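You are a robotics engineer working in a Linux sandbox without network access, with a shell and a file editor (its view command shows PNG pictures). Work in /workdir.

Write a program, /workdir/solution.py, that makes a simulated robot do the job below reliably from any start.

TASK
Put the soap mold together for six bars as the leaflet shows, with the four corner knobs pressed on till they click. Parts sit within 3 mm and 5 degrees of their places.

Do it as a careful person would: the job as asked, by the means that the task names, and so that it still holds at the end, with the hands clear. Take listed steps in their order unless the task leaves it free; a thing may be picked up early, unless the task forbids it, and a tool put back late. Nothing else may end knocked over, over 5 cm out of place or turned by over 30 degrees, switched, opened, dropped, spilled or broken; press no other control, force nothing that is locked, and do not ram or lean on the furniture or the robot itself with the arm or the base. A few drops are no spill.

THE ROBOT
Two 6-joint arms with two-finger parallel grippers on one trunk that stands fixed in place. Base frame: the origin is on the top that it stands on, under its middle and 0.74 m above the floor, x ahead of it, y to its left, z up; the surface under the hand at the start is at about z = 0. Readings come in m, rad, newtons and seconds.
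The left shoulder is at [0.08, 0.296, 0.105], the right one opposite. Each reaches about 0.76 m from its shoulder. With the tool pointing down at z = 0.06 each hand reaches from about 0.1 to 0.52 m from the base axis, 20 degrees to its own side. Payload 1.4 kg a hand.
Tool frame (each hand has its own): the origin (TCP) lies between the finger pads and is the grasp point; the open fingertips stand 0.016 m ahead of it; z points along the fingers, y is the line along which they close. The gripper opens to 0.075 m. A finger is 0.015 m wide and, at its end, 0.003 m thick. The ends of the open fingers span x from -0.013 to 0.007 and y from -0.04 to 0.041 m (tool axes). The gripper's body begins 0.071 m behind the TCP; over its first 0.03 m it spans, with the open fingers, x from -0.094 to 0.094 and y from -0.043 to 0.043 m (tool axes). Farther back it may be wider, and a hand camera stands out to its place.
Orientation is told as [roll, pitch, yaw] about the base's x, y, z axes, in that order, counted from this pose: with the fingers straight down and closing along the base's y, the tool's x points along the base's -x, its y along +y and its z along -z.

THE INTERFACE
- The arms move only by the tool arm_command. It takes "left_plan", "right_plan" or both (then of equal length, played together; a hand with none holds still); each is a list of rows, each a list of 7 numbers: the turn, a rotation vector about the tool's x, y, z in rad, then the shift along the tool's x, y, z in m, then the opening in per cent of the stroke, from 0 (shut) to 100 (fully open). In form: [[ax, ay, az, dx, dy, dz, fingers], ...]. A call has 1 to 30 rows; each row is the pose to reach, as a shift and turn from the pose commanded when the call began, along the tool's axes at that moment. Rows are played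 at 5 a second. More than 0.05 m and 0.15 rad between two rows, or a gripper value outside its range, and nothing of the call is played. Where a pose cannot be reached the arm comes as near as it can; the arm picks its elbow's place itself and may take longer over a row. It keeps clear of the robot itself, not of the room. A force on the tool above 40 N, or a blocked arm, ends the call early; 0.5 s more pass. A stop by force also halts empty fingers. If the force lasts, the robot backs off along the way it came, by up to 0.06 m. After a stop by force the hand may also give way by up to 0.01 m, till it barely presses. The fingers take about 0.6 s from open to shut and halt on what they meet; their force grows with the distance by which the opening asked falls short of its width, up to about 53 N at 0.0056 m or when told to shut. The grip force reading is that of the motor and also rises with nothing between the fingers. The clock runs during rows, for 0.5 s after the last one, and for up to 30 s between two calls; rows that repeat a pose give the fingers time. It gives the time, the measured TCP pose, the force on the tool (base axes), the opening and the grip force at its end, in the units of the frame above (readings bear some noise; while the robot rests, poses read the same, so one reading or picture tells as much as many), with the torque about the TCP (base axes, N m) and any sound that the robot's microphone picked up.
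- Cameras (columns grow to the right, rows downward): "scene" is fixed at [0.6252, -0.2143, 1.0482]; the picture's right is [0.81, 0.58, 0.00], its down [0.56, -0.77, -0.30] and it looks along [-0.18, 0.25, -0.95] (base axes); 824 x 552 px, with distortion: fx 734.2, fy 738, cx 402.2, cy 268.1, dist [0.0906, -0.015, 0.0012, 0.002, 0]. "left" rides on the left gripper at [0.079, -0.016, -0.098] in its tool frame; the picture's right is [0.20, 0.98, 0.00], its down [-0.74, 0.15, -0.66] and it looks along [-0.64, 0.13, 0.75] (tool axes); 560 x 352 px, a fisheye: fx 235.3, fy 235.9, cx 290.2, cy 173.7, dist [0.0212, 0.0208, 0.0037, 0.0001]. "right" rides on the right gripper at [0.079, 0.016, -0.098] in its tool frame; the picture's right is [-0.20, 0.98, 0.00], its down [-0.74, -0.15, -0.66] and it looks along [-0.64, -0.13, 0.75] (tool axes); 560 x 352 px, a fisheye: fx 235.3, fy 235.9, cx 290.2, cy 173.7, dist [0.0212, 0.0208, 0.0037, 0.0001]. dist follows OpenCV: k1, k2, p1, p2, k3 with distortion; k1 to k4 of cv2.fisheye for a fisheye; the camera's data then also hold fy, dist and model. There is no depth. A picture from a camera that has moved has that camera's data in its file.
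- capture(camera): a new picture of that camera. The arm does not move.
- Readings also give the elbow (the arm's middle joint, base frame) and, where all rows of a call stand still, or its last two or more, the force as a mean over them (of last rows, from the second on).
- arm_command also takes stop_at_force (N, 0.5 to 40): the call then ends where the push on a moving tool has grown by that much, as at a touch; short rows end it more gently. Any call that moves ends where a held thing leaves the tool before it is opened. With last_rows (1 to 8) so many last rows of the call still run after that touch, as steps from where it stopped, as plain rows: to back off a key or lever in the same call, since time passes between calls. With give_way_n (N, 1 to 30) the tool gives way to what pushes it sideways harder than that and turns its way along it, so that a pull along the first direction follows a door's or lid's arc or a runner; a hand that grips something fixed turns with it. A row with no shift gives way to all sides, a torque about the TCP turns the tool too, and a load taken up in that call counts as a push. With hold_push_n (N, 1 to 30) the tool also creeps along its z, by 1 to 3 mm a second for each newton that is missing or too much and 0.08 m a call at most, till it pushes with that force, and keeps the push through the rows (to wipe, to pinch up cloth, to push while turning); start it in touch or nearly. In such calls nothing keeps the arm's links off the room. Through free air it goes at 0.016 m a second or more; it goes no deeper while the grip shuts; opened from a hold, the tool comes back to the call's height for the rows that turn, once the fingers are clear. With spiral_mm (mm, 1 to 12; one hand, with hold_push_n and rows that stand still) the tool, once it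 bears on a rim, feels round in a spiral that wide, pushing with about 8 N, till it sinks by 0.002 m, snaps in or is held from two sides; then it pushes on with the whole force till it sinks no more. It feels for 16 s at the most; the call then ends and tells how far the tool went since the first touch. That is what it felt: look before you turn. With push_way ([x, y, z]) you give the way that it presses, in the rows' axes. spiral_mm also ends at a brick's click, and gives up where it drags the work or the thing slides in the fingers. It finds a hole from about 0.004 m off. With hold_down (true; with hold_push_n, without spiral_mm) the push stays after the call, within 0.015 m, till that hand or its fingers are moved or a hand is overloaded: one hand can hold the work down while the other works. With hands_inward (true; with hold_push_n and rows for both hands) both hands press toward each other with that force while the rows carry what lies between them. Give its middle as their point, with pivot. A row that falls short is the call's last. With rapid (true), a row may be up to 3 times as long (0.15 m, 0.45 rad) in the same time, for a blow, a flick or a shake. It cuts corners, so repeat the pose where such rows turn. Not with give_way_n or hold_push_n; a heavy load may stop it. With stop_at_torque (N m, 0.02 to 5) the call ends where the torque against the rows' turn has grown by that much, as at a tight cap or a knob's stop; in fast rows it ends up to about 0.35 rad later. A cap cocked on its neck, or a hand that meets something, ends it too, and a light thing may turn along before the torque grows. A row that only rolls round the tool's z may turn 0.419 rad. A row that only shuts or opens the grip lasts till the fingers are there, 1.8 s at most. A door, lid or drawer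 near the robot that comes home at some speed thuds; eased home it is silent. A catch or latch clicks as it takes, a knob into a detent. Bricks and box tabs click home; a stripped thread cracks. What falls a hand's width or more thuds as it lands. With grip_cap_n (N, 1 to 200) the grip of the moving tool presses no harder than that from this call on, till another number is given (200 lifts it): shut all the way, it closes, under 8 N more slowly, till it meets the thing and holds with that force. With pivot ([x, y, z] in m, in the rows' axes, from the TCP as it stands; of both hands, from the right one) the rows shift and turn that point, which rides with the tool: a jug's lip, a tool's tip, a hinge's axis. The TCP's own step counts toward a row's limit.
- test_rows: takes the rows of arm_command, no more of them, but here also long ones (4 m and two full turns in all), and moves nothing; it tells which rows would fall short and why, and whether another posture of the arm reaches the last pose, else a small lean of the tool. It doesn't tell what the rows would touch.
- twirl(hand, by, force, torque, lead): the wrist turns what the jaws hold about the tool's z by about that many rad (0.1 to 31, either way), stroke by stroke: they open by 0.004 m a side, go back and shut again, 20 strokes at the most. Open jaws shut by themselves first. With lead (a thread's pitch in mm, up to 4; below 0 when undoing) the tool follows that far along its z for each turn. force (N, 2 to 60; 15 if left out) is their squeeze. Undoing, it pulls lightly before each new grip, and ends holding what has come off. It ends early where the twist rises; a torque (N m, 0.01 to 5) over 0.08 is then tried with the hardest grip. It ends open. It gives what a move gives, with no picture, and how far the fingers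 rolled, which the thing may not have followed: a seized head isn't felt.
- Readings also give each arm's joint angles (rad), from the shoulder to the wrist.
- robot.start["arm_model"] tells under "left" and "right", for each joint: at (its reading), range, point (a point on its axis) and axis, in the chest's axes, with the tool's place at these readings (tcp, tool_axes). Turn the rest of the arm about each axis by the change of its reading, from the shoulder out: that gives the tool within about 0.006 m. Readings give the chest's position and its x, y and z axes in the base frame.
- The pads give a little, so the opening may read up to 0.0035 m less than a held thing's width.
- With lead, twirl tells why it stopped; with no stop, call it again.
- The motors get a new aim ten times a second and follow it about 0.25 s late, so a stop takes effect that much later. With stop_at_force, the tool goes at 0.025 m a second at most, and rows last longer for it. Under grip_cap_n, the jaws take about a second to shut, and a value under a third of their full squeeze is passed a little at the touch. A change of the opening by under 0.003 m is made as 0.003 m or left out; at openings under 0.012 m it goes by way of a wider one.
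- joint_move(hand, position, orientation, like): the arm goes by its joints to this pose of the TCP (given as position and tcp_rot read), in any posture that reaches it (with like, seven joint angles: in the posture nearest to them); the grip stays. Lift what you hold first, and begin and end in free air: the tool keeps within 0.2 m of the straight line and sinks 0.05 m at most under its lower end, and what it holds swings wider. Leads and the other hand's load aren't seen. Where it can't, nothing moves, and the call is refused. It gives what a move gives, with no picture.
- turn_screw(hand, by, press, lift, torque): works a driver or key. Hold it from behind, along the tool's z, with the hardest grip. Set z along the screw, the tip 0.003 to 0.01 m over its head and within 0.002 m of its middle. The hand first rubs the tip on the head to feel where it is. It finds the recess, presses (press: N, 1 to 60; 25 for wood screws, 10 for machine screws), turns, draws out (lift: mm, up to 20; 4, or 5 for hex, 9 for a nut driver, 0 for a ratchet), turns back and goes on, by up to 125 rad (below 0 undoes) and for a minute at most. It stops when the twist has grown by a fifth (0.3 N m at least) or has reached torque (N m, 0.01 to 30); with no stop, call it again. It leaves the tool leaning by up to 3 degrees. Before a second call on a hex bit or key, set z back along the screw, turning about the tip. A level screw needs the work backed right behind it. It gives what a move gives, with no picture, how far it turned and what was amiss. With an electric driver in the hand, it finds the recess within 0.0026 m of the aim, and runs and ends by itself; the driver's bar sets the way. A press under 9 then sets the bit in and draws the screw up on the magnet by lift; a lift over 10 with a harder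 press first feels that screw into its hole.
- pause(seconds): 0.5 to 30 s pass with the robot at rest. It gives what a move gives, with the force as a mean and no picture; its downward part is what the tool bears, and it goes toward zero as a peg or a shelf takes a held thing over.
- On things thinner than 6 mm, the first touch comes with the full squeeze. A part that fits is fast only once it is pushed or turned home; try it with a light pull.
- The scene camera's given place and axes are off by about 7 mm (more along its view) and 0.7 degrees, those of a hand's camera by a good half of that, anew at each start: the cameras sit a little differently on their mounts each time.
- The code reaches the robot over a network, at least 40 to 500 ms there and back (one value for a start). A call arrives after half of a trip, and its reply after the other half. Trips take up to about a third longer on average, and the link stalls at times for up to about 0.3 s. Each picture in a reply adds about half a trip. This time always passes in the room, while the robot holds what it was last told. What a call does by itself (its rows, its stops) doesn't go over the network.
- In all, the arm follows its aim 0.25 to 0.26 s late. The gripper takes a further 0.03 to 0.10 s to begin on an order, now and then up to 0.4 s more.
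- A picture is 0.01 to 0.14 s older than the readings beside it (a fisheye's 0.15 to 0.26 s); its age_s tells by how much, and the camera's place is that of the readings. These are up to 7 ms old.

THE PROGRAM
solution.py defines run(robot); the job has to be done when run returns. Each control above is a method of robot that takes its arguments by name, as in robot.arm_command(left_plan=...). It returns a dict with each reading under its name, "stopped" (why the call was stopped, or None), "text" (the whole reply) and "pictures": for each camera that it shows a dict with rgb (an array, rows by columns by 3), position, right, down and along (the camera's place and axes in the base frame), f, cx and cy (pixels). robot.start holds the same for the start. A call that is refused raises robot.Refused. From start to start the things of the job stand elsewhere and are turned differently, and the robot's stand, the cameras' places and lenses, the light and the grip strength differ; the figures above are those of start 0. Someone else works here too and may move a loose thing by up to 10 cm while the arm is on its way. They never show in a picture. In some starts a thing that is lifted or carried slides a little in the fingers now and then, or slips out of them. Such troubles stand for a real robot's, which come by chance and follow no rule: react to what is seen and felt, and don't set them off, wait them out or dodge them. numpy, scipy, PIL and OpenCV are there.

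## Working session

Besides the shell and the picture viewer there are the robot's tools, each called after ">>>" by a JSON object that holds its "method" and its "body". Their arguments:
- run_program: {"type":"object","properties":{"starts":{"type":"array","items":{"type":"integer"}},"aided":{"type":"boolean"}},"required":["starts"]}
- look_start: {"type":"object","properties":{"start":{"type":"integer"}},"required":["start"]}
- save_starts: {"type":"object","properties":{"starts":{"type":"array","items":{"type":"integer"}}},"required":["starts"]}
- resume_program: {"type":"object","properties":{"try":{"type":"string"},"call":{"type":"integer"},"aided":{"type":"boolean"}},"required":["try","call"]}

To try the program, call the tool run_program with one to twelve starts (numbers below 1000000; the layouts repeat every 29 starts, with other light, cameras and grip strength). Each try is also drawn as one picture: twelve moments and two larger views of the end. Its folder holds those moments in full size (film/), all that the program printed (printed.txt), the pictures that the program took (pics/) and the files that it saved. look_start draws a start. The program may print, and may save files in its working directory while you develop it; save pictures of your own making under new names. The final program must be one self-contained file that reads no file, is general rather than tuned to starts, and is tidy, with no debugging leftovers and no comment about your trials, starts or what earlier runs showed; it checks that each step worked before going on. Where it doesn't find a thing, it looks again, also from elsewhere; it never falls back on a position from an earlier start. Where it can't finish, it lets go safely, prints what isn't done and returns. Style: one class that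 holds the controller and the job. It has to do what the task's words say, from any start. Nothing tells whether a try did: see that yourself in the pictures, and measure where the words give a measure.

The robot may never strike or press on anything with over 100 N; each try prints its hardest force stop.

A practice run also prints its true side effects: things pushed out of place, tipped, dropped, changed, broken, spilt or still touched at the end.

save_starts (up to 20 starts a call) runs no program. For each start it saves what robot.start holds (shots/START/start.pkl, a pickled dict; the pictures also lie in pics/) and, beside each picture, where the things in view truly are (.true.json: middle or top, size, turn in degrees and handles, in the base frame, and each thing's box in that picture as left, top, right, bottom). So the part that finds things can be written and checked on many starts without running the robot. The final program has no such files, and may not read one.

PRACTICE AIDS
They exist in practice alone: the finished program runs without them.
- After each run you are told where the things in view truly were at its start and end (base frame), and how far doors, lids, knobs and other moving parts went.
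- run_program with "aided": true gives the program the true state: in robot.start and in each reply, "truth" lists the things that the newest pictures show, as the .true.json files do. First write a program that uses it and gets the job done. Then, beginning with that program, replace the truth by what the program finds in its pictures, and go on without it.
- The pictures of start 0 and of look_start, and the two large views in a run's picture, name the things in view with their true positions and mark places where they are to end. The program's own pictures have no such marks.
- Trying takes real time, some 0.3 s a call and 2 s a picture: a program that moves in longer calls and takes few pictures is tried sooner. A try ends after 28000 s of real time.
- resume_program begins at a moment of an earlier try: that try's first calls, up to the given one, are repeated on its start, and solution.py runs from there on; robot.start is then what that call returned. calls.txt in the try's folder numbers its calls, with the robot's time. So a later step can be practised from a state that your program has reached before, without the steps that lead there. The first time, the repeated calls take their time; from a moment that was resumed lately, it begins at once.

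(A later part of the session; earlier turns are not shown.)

```bash
cd /workdir && ls && ls src dev runs | head -120 && wc -l src/*.py && diff -r src /tmp/src_031 && echo same
```

```text
__pycache__
dev
pics
runs
shots
solution.py
src
start0
dev:
build.sh
cal1.py
d1.py
d2.py
d3.py
d4.py
d5.py
d6.py
d7.py
drop.py
ed.py
ex1.py
ex10.py
ex11.py
ex12.py
ex13.py
ex2.py
ex3.py
ex4.py
ex5.py
ex6.py
ex7.py
ex8.py
ex9.py
exk.py
exlib.py
geo1.py
geo2.py
geo3.py
geo4.py
geo5.py
hook.py
k1.py
k10.py
k2.py
k3.py
k4.py
k5.py
k6.py
k7.py
k8.py
k9.py
kin.py
leaf.png
lib.py
m.png
m0.png
m1.png
m12.png
m16.png
m2.png
m4.png
m8.png
med_left.png
med_right.png
mont.py
p1.py
p2.py
p3.py
p4.py
p5.py
p6.py
p7.py
plposes.pkl
poses.pkl
r1.py
r10.py
r11.py
r12.py
r2.py
r3.py
r4.py
r5.py
r6.py
r7.py
r8.py
r9.py
s1.py
sumry.sh
t1.py
t10.py
t11.py
t2.py
t3.py
t4.py
t5.py
t6.py
t7.py
t8.py
t9.py
truth_table.txt
vis0.py
x.py

runs:
003_start2
004_start2
005_start22
006_start30
007_start1
008_start1
009_start13
010_start14
011_start2
012_start0
012_start2
013_start0
013_start13
013_start2
013_start4
013_start9
014_start0
014_start13
014_start19
014_start22
014_start27
014_start3
014_start4
014_start9
   571 src/a_head.py
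   474 src/b_see.py
   348 src/c_move.py
   771 src/d_job.py
     4 src/e_tail.py
  2168 total
same
```

```bash
cd /workdir && cat src/a_head.py
```

```text
"""Puts the six-bar soap mold together: long walls, short walls, long divider, cross dividers, corner knobs.

Everything the cameras see is matched edge by edge against a model of the parts. One Kalman filter holds the poses
of the things together with the errors of the arms and cameras, so each look also calibrates the arm that took it.
"""
from itertools import product
from types import SimpleNamespace as Data

import cv2
import numpy as np
from numpy.linalg import inv, norm
from scipy.spatial.transform import Rotation

MM, DEG = 1e-3, np.pi / 180
X, Y, Z = 0, 1, 2
EYE = np.eye(4)
SIGNS = (-1, 1)


def mesh(*ranges):
    """All combinations of the values, one a row."""
    return np.array(list(product(*ranges)), float)


def piecewise(function, rows, size=400):
    """Applies a function to many rows a few at a time, which spares memory."""
    return np.concatenate([function(rows[first:first + size]) for first in range(0, max(len(rows), 1), size)])


# ---------------------------------------------------------------- poses (all of these also take stacks of poses)

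def shift(x=0., y=0., z=0.):
    place = np.stack(np.broadcast_arrays(x, y, z), -1)
    pose = np.tile(EYE, place.shape[:-1] + (1, 1))
    pose[..., :3, 3] = place
    return pose


def spin(axis, angle):
    pose = np.tile(EYE, np.shape(angle) + (1, 1))
    i, j = (axis + 1) % 3, (axis + 2) % 3
    pose[..., i, i] = pose[..., j, j] = np.cos(angle)
    pose[..., j, i] = np.sin(angle)
    pose[..., i, j] = -pose[..., j, i]
    return pose


def planar(x, y, yaw, z=0.):
    return shift(x, y, z) @ spin(Z, yaw)


def from_vector(vector):
    """The pose that a rotation vector followed by a position stands for."""
    pose = shift(*np.moveaxis(vector[..., 3:], -1, 0))
    pose[..., :3, :3] = Rotation.from_rotvec(vector[..., :3]).as_matrix()
    return pose


def to_vector(pose):
    return np.concatenate([Rotation.from_matrix(pose[..., :3, :3]).as_rotvec(), pose[..., :3, 3]], -1)


def carry(pose, points):
    return points @ pose[..., :3, :3].swapaxes(-1, -2) + pose[..., None, :3, 3]


def yaw_of(pose):
    return np.arctan2(pose[..., 1, 0], pose[..., 0, 0])


def level(pose):
    return planar(*pose[:2, 3], yaw_of(pose))


def wrap(angle, period=2 * np.pi):
    return (angle + period / 2) % period - period / 2


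def between(start, end, share):
    """Poses on the straight way from start to end."""
    return start @ from_vector(np.multiply.outer(share, to_vector(inv(start) @ end)))


def spread(turn, move):
    """Standard deviations of a pose, from degrees about and millimetres along its axes."""
    return np.r_[np.broadcast_to(turn, 3) * DEG, np.broadcast_to(move, 3) * MM]


# ---------------------------------------------------------------- the arms

SIDE, OTHER = {'left': 1, 'right': -1}, {'left': 'right', 'right': 'left'}
FEET = np.array([(0.06, 0.3, 0), (0.06, -0.3, 0), (0, 0, 0)])
BODY = [(FEET[2] + [0.015, 0, 0], FEET[2] + [-0.13, 0, 0.6], 0.048)] + [rod for foot in FEET[:2] for rod in (
    (foot, foot + [0, 0, 0.106], 0.068), (foot + [0, -0.073, 0.031], foot + [0, 0.073, 0.031], 0.05))]
DOWN = np.diag([-1., 1., -1., 1.])
AXES = [Z, Y, Y, Y, X, Z]
LINKS = [shift(0.02), shift(z=0.264), shift(-0.06, 0, 0.245), shift(z=0.074), shift(z=0.0353), shift(0.044, 0, 0.131)]
LOWEST = np.array([-2.57, -1.53, 0.33, -1.53, -1.53, -2.05])
HIGHEST = np.array([2.57, 2.05, 3.05, 1.53, 1.53, 2.05])
STIFFNESS = np.array([80, 80, 80, 10, 10, 10])


def root_of(hand):
    return np.array([0.06, 0.3 * SIDE[hand], 0.105])


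def pointing(yaw, tilt):
    """The tool turned to a heading and tipped that far forward from straight down."""
    return spin(Z, yaw) @ spin(Y, -np.asarray(tilt)) @ DOWN


def arm_frames(hand, joints):
    """The frames of the six joints and of the tool."""
    pose, frames = shift(*root_of(hand)), []
    for index, (axis, link) in enumerate(zip(AXES, LINKS)):
        frames.append(pose @ spin(axis, joints[..., index]))
        pose = frames[-1] @ link
    return np.stack(frames + [pose], -3)


def joints_for(hand, pose):
    """Elbow-up joint angles for a tool pose; out of reach, those of the stretched arm."""
    wrist = pose[..., :3, 3] - 0.1663 * pose[..., :3, Z] - 0.044 * pose[..., :3, X] - root_of(hand)
    heading = np.arctan2(wrist[..., Y], wrist[..., X])
    turn = spin(Z, -heading) @ pose
    pitch = np.arctan2(turn[..., 0, 2], turn[..., 2, 2]) % (2 * np.pi)
    out = np.hypot(wrist[..., X], wrist[..., Y]) - 0.02 - 0.074 * np.sin(pitch)
    up = wrist[..., Z] - 0.074 * np.cos(pitch)
    upper, fore = 0.264, np.hypot(0.245, 0.06)
    bend = np.arccos(np.clip((out ** 2 + up ** 2 - upper ** 2 - fore ** 2) / (2 * upper * fore), -1, 1))
    shoulder = np.arctan2(out, up) - np.arctan2(fore * np.sin(bend), upper + fore * np.cos(bend))
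    elbow = bend + np.arctan2(0.06, 0.245)
    return np.stack([heading, shoulder, elbow, pitch - shoulder - elbow, -np.arcsin(np.clip(turn[..., 1, 2], -1, 1)),
                     np.arctan2(turn[..., 1, 0], turn[..., 1, 1])], -1)


def windup(hand, joints, point, force):
    """How far the soft joints have to be commanded beyond their place to push with a force at a point."""
    links = arm_frames(hand, joints)
    return np.cross(links[range(6), :3, AXES], point - links[:6, :3, 3]) @ force / STIFFNESS


def slack(joints):
    """How far the tightest joint is from its limit; the elbow counts half, as it straightens fast."""
    return np.minimum((joints - LOWEST) * [1, 1, 0.5, 1, 1, 1], HIGHEST - joints).min(-1)


def gripper_boxes(gap):
    """The fingers, slice by slice, and the gripper's body, in the tool frame."""
    slices = ((16, 6, -6, 3), (6, -6, -16, 6), (-6, -18, -26, 11), (-18, -30, -36, 17), (-30, -44, -48, 24),
              (-44, -60, -54, 25))
    fingers = [(far, 8, side * gap / MM / 2, side * (gap / MM / 2 + thick), back, front)
               for front, back, far, thick in slices for side in SIGNS]
    return as_boxes(fingers + [(-94, 7, -45, 45, -100, -60)])


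def arm_balls(hand, joints, gap):
    """Balls that cover an arm: their middles and radii, the fingers' first."""
    fingers = [(x, side * (gap / MM / 2 + y), z, radius) for side in SIGNS for x, y, z, radius in
               ((2, 1, 12, 4), (-4, 2, 2, 5), (3, 2, 2, 5), (-12, 4, -10, 7), (1, 4, -10, 7), (-22, 7, -24, 10),
                (-2, 7, -24, 10), (-34, 12, -44, 15), (-8, 12, -44, 15))]
    body = [(x, y, -84, 28) for x in (-72, -20) for y in (-24, 24)]
    camera = [(81, -16 * SIDE[hand], -101, 22), (45, -10 * SIDE[hand], -105, 14), (-44, 0, -128, 40)]
    links = {6: fingers + body + camera, 4: [(0, 0, 0, 42)], 3: [(0, 0, 0, 42)],
             2: [(0, 0, 0, 50), (-55, 0, 60, 42), (-60, 0, 120, 36), (-60, 0, 180, 36)],
             1: [(0, 0, 130, 42), (0, 0, 195, 42)]}
    frames = arm_frames(hand, joints)
    middles = [carry(frames[..., link, :, :], np.array(balls)[:, :3] * MM) for link, balls in links.items()]
    return np.concatenate(middles, -2), np.array([ball[3] for balls in links.values() for ball in balls]) * MM


# ---------------------------------------------------------------- shapes (dimensions in millimetres)

def as_boxes(rows):
    """Rows of (x, x, y, y, z, z) as pairs of lowest and highest corners in metres."""
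    return np.sort(np.array(rows, float).reshape(-1, 3, 2), 2).swapaxes(1, 2) * MM


def along_lines(lines, step=MM):
    """Points along line segments, with the step from each to the next."""
    points, steps = [], []
    for start, end in lines:
        count = max(1, round(norm(end - start) / step))
        points.append(start + np.outer((np.arange(count) + 0.5) / count, end - start))
        steps.append(np.tile((end - start) / count, (count, 1)))
    return np.concatenate(points), np.concatenate(steps)


def solid(rows, plain=()):
    """A union of boxes with points on its edges. The plain boxes only hide and obstruct."""
    boxes, unit, lines = as_boxes(rows), np.eye(3, dtype=bool), []
    for (low, high), axis in product(boxes, range(3)):
        for pick in product((False, True), repeat=2):
            start = np.where(np.insert(pick, axis, False), high, low)
            lines.append((start, np.where(unit[axis], high, start)))
    points, steps = along_lines(lines)
    across = np.roll(steps > 0, 1, 1), np.roll(steps > 0, 2, 1)
    filled = 0
    for a, b in product(SIGNS, SIGNS):
        probe = (points + 0.1 * MM * (a * across[0] + b * across[1]))[:, None]
        filled = filled + ((probe > boxes[:, 0]) & (probe < boxes[:, 1])).all(2).any(1)
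    edge = filled % 2 == 1
    return Data(points=points[edge], steps=steps[edge], boxes=as_boxes(list(rows) + list(plain)), kind='solid')


def wireframe(lines, rows=()):
    points, steps = along_lines(np.array(lines, float).reshape(-1, 2, 3) * MM)
    return Data(points=points, steps=steps, boxes=as_boxes(rows), kind='wire')


def plate(thickness, *bands):
    """An upright plate along x, standing on z = 0, from bands (x, x, z, z) that are mirrored about its middle."""
    shape = solid([(side * x0, side * x1, -thickness / 2, thickness / 2, z0, z1)
                   for x0, x1, z0, z1 in bands for side in SIGNS])
    shape.half = shape.boxes[..., X].max()
    shape.thickness, shape.inside = thickness * MM, mesh(np.linspace(-0.8, 0.8, 25) * shape.half, [0], range(5, 46, 5))
    shape.inside[:, Z] *= MM
    return shape


def base_shape():
    rows, pins = [(-110, 110, -76, 76, 3, 22)], []
    fins = [(3.9 * side, 7.1 * side) for side in SIGNS]
    post = [(-6, 10, -6, 10)] + [(-14, -6, *fin) for fin in fins] + [(*fin, -14, -6) for fin in fins]
    for a, b in product(SIGNS, SIGNS):
        rows += [(a * (90 + x0), a * (90 + x1), b * (56 + y0), b * (56 + y1), 22, 72.5) for x0, x1, y0, y1 in post]
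        pins.append((a * 87, a * 93, b * 53, b * 59, 72.5, 83))
    return solid(rows, pins)


def leaflet_shape():
    """The leaflet's easel: the outline of its printed face, and steps that enclose it."""
    corners = [(-210, -90, 3), (210, -90, 3), (210, 55, 262), (-210, 55, 262)]
    steps = [(-210, 210, -97 + 147 * z / 265, 97, z, z + 26.5) for z in np.arange(10) * 26.5]
    return wireframe([corners[i - 1] + corners[i] for i in range(4)], steps)


def finger_shape(hand):
    """The outline of the open fingers as their own camera sees it."""
    lines = np.array([(-0.3, 37, 15.4, -51.3, 39.2, -48.8), (7.6, 40.8, 9, 7.3, 45.4, -15.2),
                      (7.8, 45.4, -15.4, 7.7, 61.5, -53.9), (-1.9, -34.5, 11.6, -42.1, -36.4, -34.4),
                      (8.8, -37.8, 7.9, 8.1, -42.2, -12.6), (8.8, -41, -12.6, 8.6, -55.4, -46.6),
                      (7.4, -57.9, -47, 7.8, -57.9, -67.1), (6.5, -14.1, -63.7, 5.7, -2.7, -63.5),
                      (-0.9, 0.6, -70.2, -0.9, 28.7, -70.2), (9.7, 36.7, 9.1, 9.6, 39.3, 9.5),
                      (9.3, -37.6, 9.7, 8.9, -34.5, 10.3)])
    return wireframe(lines * np.tile([1, -SIDE[hand], 1], 2))


FLOOR, POST_TOP, PIN_TOP, BOARD_TOP = 22 * MM, 72.5 * MM, 83 * MM, 10 * MM
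KNOB_RADIUS, KNOB_HALF = 14.5 * MM, 8.5 * MM
WIDTH, MIDDLE = 50 * MM, shift(z=25 * MM)
POSTS = np.array([(a * 90 * MM, b * 56 * MM, POST_TOP) for a, b in product(SIGNS, SIGNS)])
KNOB = Data(boxes=as_boxes([(-13.5, 13.5, -7, 7, -8.5, 8.5), (-7, 7, -13.5, 13.5, -8.5, 8.5),
                            (-11, 11, -11, 11, -8.5, 8.5)]), kind='knob', thickness=2 * KNOB_RADIUS)
KNOBS = [f'knob {index}' for index in range(4)]
PLATES = {
    'long wall': plate(6, (0, 83, 0, 35.7), (0, 26.35, 35.7, 50), (31.65, 83, 35.7, 50)),
    'short wall': plate(6, (0, 49, 0, 35.7), (2.65, 49, 35.7, 50)),
    'long divider': plate(4, (0, 86.3, 0, 24.6), (0, 26.4, 24.6, 50), (31.6, 86.3, 24.6, 50), (86.3, 93, 36.3, 50)),
    'cross divider': plate(4, (2.65, 52.15, 0, 25.8), (0, 52.15, 25.8, 50), (52.15, 59, 36.3, 50), (0, 16.8, 50, 70))}
STANDS = {
    'long board': [(kind, planar(0, y * MM, 0, BOARD_TOP)) for kind, y in
                   (('long wall', -65), ('long wall', 5), ('long divider', 75))],
    'short board': [(kind, planar(x * MM, 45 * MM, 90 * DEG, BOARD_TOP)) for kind, x in
                    (('short wall', -72), ('short wall', -20), ('cross divider', 32), ('cross divider', 84))]}
SEATS = {
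    'long wall': [planar(0, side * 56 * MM, 0, FLOOR) for side in SIGNS],
    'short wall': [planar(side * 90 * MM, 0, 90 * DEG, FLOOR) for side in SIGNS],
    'long divider': [planar(0, 0, 0, FLOOR)],
    'cross divider': [planar(side * 29 * MM, 0, 90 * DEG, FLOOR) for side in SIGNS],
    'knob': [shift(*post + [0, 0, KNOB_HALF]) for post in POSTS]}


def clips_of(part):
    """The board that a plate comes on, and its pose there."""
    board = 'long board' if part.startswith('long') else 'short board'
    return board, STANDS[board][int(part[-1])][1]


def board_shape(name):
    """A parts board with the clips that its plates stand in."""
    rows = [(-115, 115, -120, 120, 0, 10)]
    for (kind, stand), a, b in product(STANDS[name], SIGNS, SIGNS):
        half = PLATES[kind].thickness / MM / 2
        clip = np.array([(a * 27.4, b * (half + 1.4), 0), (a * 42.6, b * (half + 7.2), 14)])
        rows.append((carry(stand, clip * MM) / MM).T.round(3).ravel())
    return solid(rows)


def knob_outline(eye):
    """Points on the edges of a knob that is seen from the eye, with their steps."""
    angles = np.linspace(0, 2 * np.pi, 90, endpoint=False)
    outward = np.c_[np.cos(angles), np.sin(angles), 0 * angles]
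    radius, half = KNOB_RADIUS - 0.3 * MM, KNOB_HALF - 0.4 * MM  # its rims are rounded
    near = outward @ eye > radius
    points, steps = [], []
    for side in SIGNS:
        rim = outward[near | (side * eye[Z] > half)]
        points.append(radius * rim + [0, 0, side * half])
        steps.append(np.cross([0, 0, MM], rim))
    for flank in radius * outward[near != np.roll(near, 1)]:
        more = along_lines([(flank - [0, 0, half], flank + [0, 0, half])])
        points.append(more[0])
        steps.append(more[1])
    return np.concatenate(points), np.concatenate(steps)


def knob_height(tilt):
    """How high a knob's middle is over what it rests on."""
    return KNOB_RADIUS * abs(np.sin(tilt)) + KNOB_HALF * abs(np.cos(tilt))


def hidden(points, eye, boxes, skin=0.2 * MM):
    """Which of the points the boxes hide from the eye."""
    def crossed(ends, boxes):
        ray = (eye - ends)[:, None] + 1e-12
        a, b = (boxes[:, 0] + skin - ends[:, None]) / ray, (boxes[:, 1] - skin - ends[:, None]) / ray
        enter, leave = np.minimum(a, b).max(2), np.maximum(a, b).min(2)
        return ((enter < leave) & (leave > 0) & (enter < 1)).any(1)

    suspect = crossed(points, np.array([[boxes[:, 0].min(0), boxes[:, 1].max(0)]]))
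    suspect[suspect] = crossed(points[suspect], boxes)
    return suspect


def distance_to(boxes, points):
    """Signed distance from each point to the nearest box."""
    beyond = np.maximum(boxes[:, 0] - points[..., None, :], points[..., None, :] - boxes[:, 1])
    return (norm(np.maximum(beyond, 0), axis=-1) + np.minimum(beyond.max(-1), 0)).min(-1)


def distance_to_rod(points, start, end):
    share = np.clip((points - start) @ (end - start) / norm(end - start) ** 2, 0, 1)
    return norm(points - start - share[..., None] * (end - start), axis=-1)


# ---------------------------------------------------------------- pictures

def camera_pose(shot):
    pose = shift(*shot['position'])
    pose[:3, :3] = Rotation.from_matrix(np.c_[shot['right'], shot['down'], shot['along']]).as_matrix()
    return pose


def develop(camera, shot):
    """A picture with its lens data and a smoothed copy in which dark and bright edges weigh more alike."""
    rgb = np.asarray(shot['rgb'], np.float32)
    return Data(camera=camera, lens=shot, rgb=rgb, size=np.array(rgb.shape[1::-1]), wanted=True, gaps=None, odds={},
                smooth=cv2.GaussianBlur(rgb, (0, 0), 0.7))


def project(picture, points):
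    """Pixels of points that are given in the camera's frame."""
    lens = picture.lens
    k = lens['dist']
    x, y, z = np.moveaxis(points, -1, 0)
    if lens['model'] == 'fisheye':
        radius = np.hypot(x, y) + 1e-9
        angle = np.arctan2(radius, z)
        square = np.minimum(angle * angle, 2.5)
        scale = angle * (1 + square * (k[0] + square * (k[1] + square * (k[2] + square * k[3])))) / radius
        u, v = x * scale, y * scale
    else:
        x, y = x / np.maximum(z, 1e-3), y / np.maximum(z, 1e-3)
        square = np.minimum(x * x + y * y, 1.5)
        scale = 1 + square * (k[0] + square * (k[1] + square * k[4]))
        u = x * scale + 2 * k[2] * x * y + k[3] * (square + 2 * x * x)
        v = y * scale + k[2] * (square + 2 * y * y) + 2 * k[3] * x * y
    return np.stack([lens['f'] * u + lens['cx'], lens['fy'] * v + lens['cy']], -1)


def in_view(picture, pixels):
    inside = ((pixels > 2) & (pixels < picture.size - 3)).all(-1)
    if picture.lens['model'] == 'fisheye':
        inside &= norm(pixels - [picture.lens['cx'], picture.lens['cy']], axis=-1) < 1.15 * picture.lens['f']
    return inside


def sample(image, pixels, how=cv2.INTER_LINEAR):
    return cv2.remap(image, pixels.astype(np.float32), None, how, borderMode=cv2.BORDER_REPLICATE)


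def nearest_edges(picture, pixels, normals, reach):
    """For each pixel, how far along its normal the best edge lies, and how clear that edge is (0 to 1)."""
    offsets = np.arange(-reach - 1, reach + 1.01, 0.5)
    line = pixels[:, None] + offsets[:, None] * normals[:, None]
    tangent = normals[:, None, ::-1] * [1, -1]
    profile = sum(sample(picture.smooth, line + side * tangent, cv2.INTER_CUBIC) for side in (-1, 0, 1)) / 3
    slope = np.sqrt(((profile[:, 2:] - profile[:, :-2]) ** 2).mean(2))
    before, peak, after, offsets = slope[:, :-2], slope[:, 1:-1], slope[:, 2:], offsets[2:-2]
    merit = np.where((peak > before) & (peak >= after), np.sqrt(peak), 0) * np.exp(-(offsets / reach) ** 2 / 0.72)
    best = np.arange(len(pixels)), merit.argmax(1)
    fine = 0.25 * (before - after)[best] / np.minimum((before - 2 * peak + after)[best], -1e-6)
    clear = np.clip((peak[best] - 1) / 5, 0, 1) * (merit[best] > 0)
    return offsets[best[1]] + np.clip(fine, -0.5, 0.5), clear


def edge_gaps(picture):
    """For eight directions of the normal, each pixel's distance to the next wanted edge of about that direction."""
    if picture.gaps is None:
        image = cv2.GaussianBlur(picture.smooth, (0, 0), 0.8)
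        dx, dy = cv2.Sobel(image, -1, 1, 0), cv2.Sobel(image, -1, 0, 1)
        edges = (cv2.Canny(dx.astype(np.int16), dy.astype(np.int16), 14, 32, L2gradient=True) > 0) & picture.wanted
        angle = np.arctan2(2 * (dx * dy).sum(2), (dx * dx - dy * dy).sum(2)) / 2
        picture.gaps = np.stack([
            cv2.distanceTransform(np.uint8(~edges | (abs(wrap(angle - k * np.pi / 8, np.pi)) > 0.36)), cv2.DIST_L2, 3)
            for k in range(8)])
    return picture.gaps


def edge_odds(picture, blur, pixels, normals):
    """How much nearer than usual some pixels are to an edge that has about their normal."""
    if blur not in picture.odds:
        near = np.exp(-0.5 * (np.minimum(edge_gaps(picture), 50) / blur) ** 2)
        picture.odds[blur] = np.float16(near - 0.7 * np.stack([cv2.blur(layer, (41, 41)) for layer in near]))
    sector = np.int32(np.round(np.arctan2(normals[..., 1], normals[..., 0]) * 8 / np.pi)) % 8
    column, row = np.moveaxis(np.int32(np.clip(pixels + 0.5, 0, picture.size - 1)), -1, 0)
    return np.float32(picture.odds[blur][sector, row, column]) * in_view(picture, pixels)


def changed(picture, before):
    """Where a picture differs from an earlier one of the same view."""
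    change = cv2.GaussianBlur(abs(picture.smooth - before.smooth).max(2), (0, 0), 1.5)
    return change > 2 * np.median(change) + 5


def plate_support(picture, shape, views, blur):
    """How well a picture's edges bear out the outline of a plate's face, for many poses of it before the camera."""
    face, views = np.flatnonzero(shape.points[:, Y] > 0.499 * shape.thickness)[::5], np.float32(views)
    pixels, ahead = (project(picture, carry(views, np.float32(shape.points[face] + step)))
                     for step in (0, shape.steps[face]))
    normals = (ahead - pixels)[..., ::-1] * [-1, 1]
    lengths = norm(normals, axis=-1) + 1e-9
    facing = abs((views[:, :3, Y] * views[:, :3, 3]).sum(1)) / norm(views[:, :3, 3], axis=1)
    return (edge_odds(picture, blur, pixels, normals) * lengths).mean(1) / lengths.max(1) * np.minimum(0.7 + facing, 1)


def colour_cues(rgb, table):
    """How much each pixel looks like the boards' wood, the walls' green, white plastic or print, and how dark."""
    red, green, blue = np.moveaxis(np.float32(rgb / table), -1, 0) + 0.05
    grey = np.minimum(green, 1.15 * blue)
    paper = cv2.morphologyEx(grey, cv2.MORPH_CLOSE, np.ones((9, 9)))
    return {'wood': np.clip(np.minimum(red - blue, 4 * (red - green) + 0.2) / red / 0.4, 0, 1),
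            'green': np.clip((green - np.maximum(red, blue)) / green / 0.12, 0, 1),
            'white': np.clip(np.log(np.minimum(red, grey)), -0.1, 0.5),
            'print': np.clip((paper - grey) / paper / 0.15 - 0.3, 0, 1) * np.clip((paper - 0.95) / 0.15, 0, 1),
            'dark': -np.log(np.maximum(red, np.maximum(green, blue)))}


def rim_pattern(cue, height, half_x, half_y, width=0.015):
    """Patches (cue, height, x, y, half sizes, weight) that favour a rectangle which has the cue and ends there."""
    return [patch for side, out in product(SIGNS, SIGNS) for patch in (
        (cue, height, side * (half_x + out * width / 2), 0, width / 2, half_y, -out / 4),
        (cue, height, 0, side * (half_y + out * width / 2), half_x, width / 2, -out / 4))]


def board_pattern(name):
    walls = [(stand[:2, 3], abs(stand[:2, X]) * PLATES[kind].half + 0.006) for kind, stand in STANDS[name]
             if 'wall' in kind]
    return rim_pattern('wood', BOARD_TOP, 0.115, 0.12) + [('green', 0.045, *at, *half, 0.3) for at, half in walls]


PATTERNS = {
    'base': rim_pattern('white', FLOOR, 0.11, 0.076) + [('print', FLOOR, 0, 0, 0.12, 0.09, -0.5)],
    'long board': board_pattern('long board'),
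    'short board': board_pattern('short board'),
    'leaflet': [('white', 0, 0, -0.09 - out * 0.01, 0.21, 0.01, -out) for out in SIGNS]
    + [('print', 0, 0, -0.135, 0.21, 0.04, -3)]
    + [patch for z in (0.03, 0.06, 0.09, 0.15, 0.2) for patch in (
        ('print', z, 0, 0.555 * z - 0.097, 0.2, 0.016, 1), ('print', z, -0.24, 0.555 * z - 0.097, 0.025, 0.016, -0.2),
        ('print', z, 0.24, 0.555 * z - 0.097, 0.025, 0.016, -0.2))]}
SHAPES = {'base': base_shape(), 'long board': board_shape('long board'), 'short board': board_shape('short board'),
          'leaflet': leaflet_shape()}
PLAY, TOOL_PLAY = np.full(6, 0.3 * DEG), spread(0.1, 0.8)
IN_CLIPS = spread((1.5, 0.1, 0.5), (1.5, 0.6, 0.1))
GRIPPED = spread((0.8, 0.4, 0.8), (0.8, 1, 0.8))
SLIPPED, SLID = spread((2, 5, 2), (4, 1, 4)), spread((1, 12, 1), (12, 0.5, 15))
IN_HAND, CREEP = spread((0.2, 0.05, 0.2), 0.2), spread((0, 0, 0.1), (0.2, 0.2, 0))
GOOD_FIT = 0.45

# ---------------------------------------------------------------- grips

TILTS = np.arange(25, 56, 5) * DEG
GRIP_AT = {'long wall': -0.048, 'short wall': -0.016, 'long divider': -0.05, 'cross divider': -0.03}
EDGE_AT = {'long wall': (0.012, 0.068), 'short wall': (0.026, 0.037), 'long divider': (0.012, 0.07),
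           'cross divider': (0.041,)}
HALF_TURNS = spin(Z, np.array([0, np.pi]))
HOVER = 0.075
COMFORT = 0.2
PRESS_TILTS = np.arange(10, 36, 5) * DEG
KNOB_TILTS = np.arange(-35, 46, 5) * DEG
ANY_TILTS = np.arange(-130, 131, 10) * DEG
HEADINGS = np.arange(0, 360, 15) * DEG
KNOB_GAP, TIGHT_GAP, EDGE_GAP, FACE_GAP = 0.046, 0.037, 0.066, 0.026
SPARE = 0.026
LEAN = 11 * DEG
FETCH_ZONE = as_boxes([(-115, 190, -110, 110, 0, 10), (-115, 115, -120, 120, 0, 10)])
SHELF = 0.6
FOLDED, PEERING = (-0.55, 1.4, 1.35, 0, 0), (-0.3, 1.76, 1.41, 0, 0)


def plate_grips(kind):
    """Tool poses in a plate's frame, by end and tilt. From there the hand camera sees along the plate."""
    return HALF_TURNS[:, None] @ shift(GRIP_AT[kind], 0, 0.042) @ pointing(0, TILTS)


def loose_grips(kind):
    """All tool poses in a plate's frame that may pick it up: by its faces from top or foot, or by its long edges."""
    shape = PLATES[kind]
    places = [side * x for x in EDGE_AT[kind] + (GRIP_AT[kind],) for side in SIGNS]
    x, roll, tilt = mesh(places, np.arange(4) * np.pi / 2, np.arange(-35, 56, 10) * DEG).T
    by_faces = abs(np.cos(roll)) > 0.5
    depth = np.where(by_faces, 17 * MM, -shape.thickness / 2 - 2 * MM)
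    tips = shift(4 * MM * np.sign(-tilt), 0, -16 * MM) * ~by_faces[:, None, None] + EYE * by_faces[:, None, None]
    grips = MIDDLE @ spin(X, roll) @ shift(x, 0, depth) @ pointing(0, tilt) @ tips
    return np.concatenate(HALF_TURNS[:, None] @ grips)


def by_edges(grip):
    """Whether the fingers close on a plate's edges."""
    return abs(grip[..., Z, Y]) > 0.7


def well_held(kind, grips):
    """Whether tool poses in a plate's frame are near enough to the usual grips to put it into the mold."""
    off = inv(plate_grips(kind).reshape(-1, 4, 4)) @ grips[..., None, :, :]
    aligned = (off[..., Z, Z] > np.cos(8 * DEG)) & (off[..., X, X] > 0)
    return (aligned & (norm(off[..., :3, 3], axis=-1) < 0.014)).any(-1)


def heading_to(hand, places):
    away = places - root_of(hand)
    return np.arctan2(away[..., Y], away[..., X])


def pinching(places, headings, tilts, depth=3 * MM):
    """Tool poses that have the middle of a knob that deep between the fingertips."""
    return shift(*np.moveaxis(places, -1, 0)) @ pointing(headings, tilts) @ shift(-2 * MM, 0, depth - 16 * MM)


def backed(tools, distance):
    """Tool poses drawn back by about a distance, half along the fingers and half upward in their plane."""
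    return tools @ shift(distance / 2 * tools[..., Z, X], 0, distance / 2 * (tools[..., Z, Z] - 1))


def rim_of(name):
    """Points round the foot of the base or of a board."""
    low, high = SHAPES[name].boxes[0]
    corners = np.array([(low[X], low[Y]), (high[X], low[Y]), (high[X], high[Y]), (low[X], high[Y])])
    corners = np.c_[corners, np.full(4, 0.008)]
    return np.r_[corners, along_lines(zip(corners, np.roll(corners, 1, 0)), 0.025)[0]]


def pushed(board, length, turn, steps=8):
    """Where a board slides, step by step, when it is pushed at its back and steered round by a turn at first."""
    poses, step = [board], length / steps
    for turned in np.diff(np.clip(turn, *np.outer(SIGNS, 6 * step * np.arange(steps + 1)))):
        poses.append(poses[-1] @ planar(step, step * turned / 2, turned))
    return np.array(poses)


def towed(base, post, moves, swing=1.1, steps=8):
    """Where the base slides, step by step, while a post is moved straight: by (x, y, sense of the grip's twist)."""
    grip, yaw, poses = carry(base, post[None])[:, :2], np.full(len(moves), yaw_of(base)), []
    step = moves[:, :2] / steps
    for _ in range(steps):
        lever = spin(Z, yaw)[:, :2, :2] @ post[:2]
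        trail = (lever[:, X] * step[:, Y] - lever[:, Y] * step[:, X]) / (0.13 ** 2 + post[:2] @ post[:2])
        yaw, grip = yaw + swing * (trail + 1.4 * moves[:, 2] * norm(step, axis=1)), grip + step
        poses.append(planar(*grip.T, yaw) @ shift(-post[X], -post[Y]))
    return np.stack(poses, 1)
```

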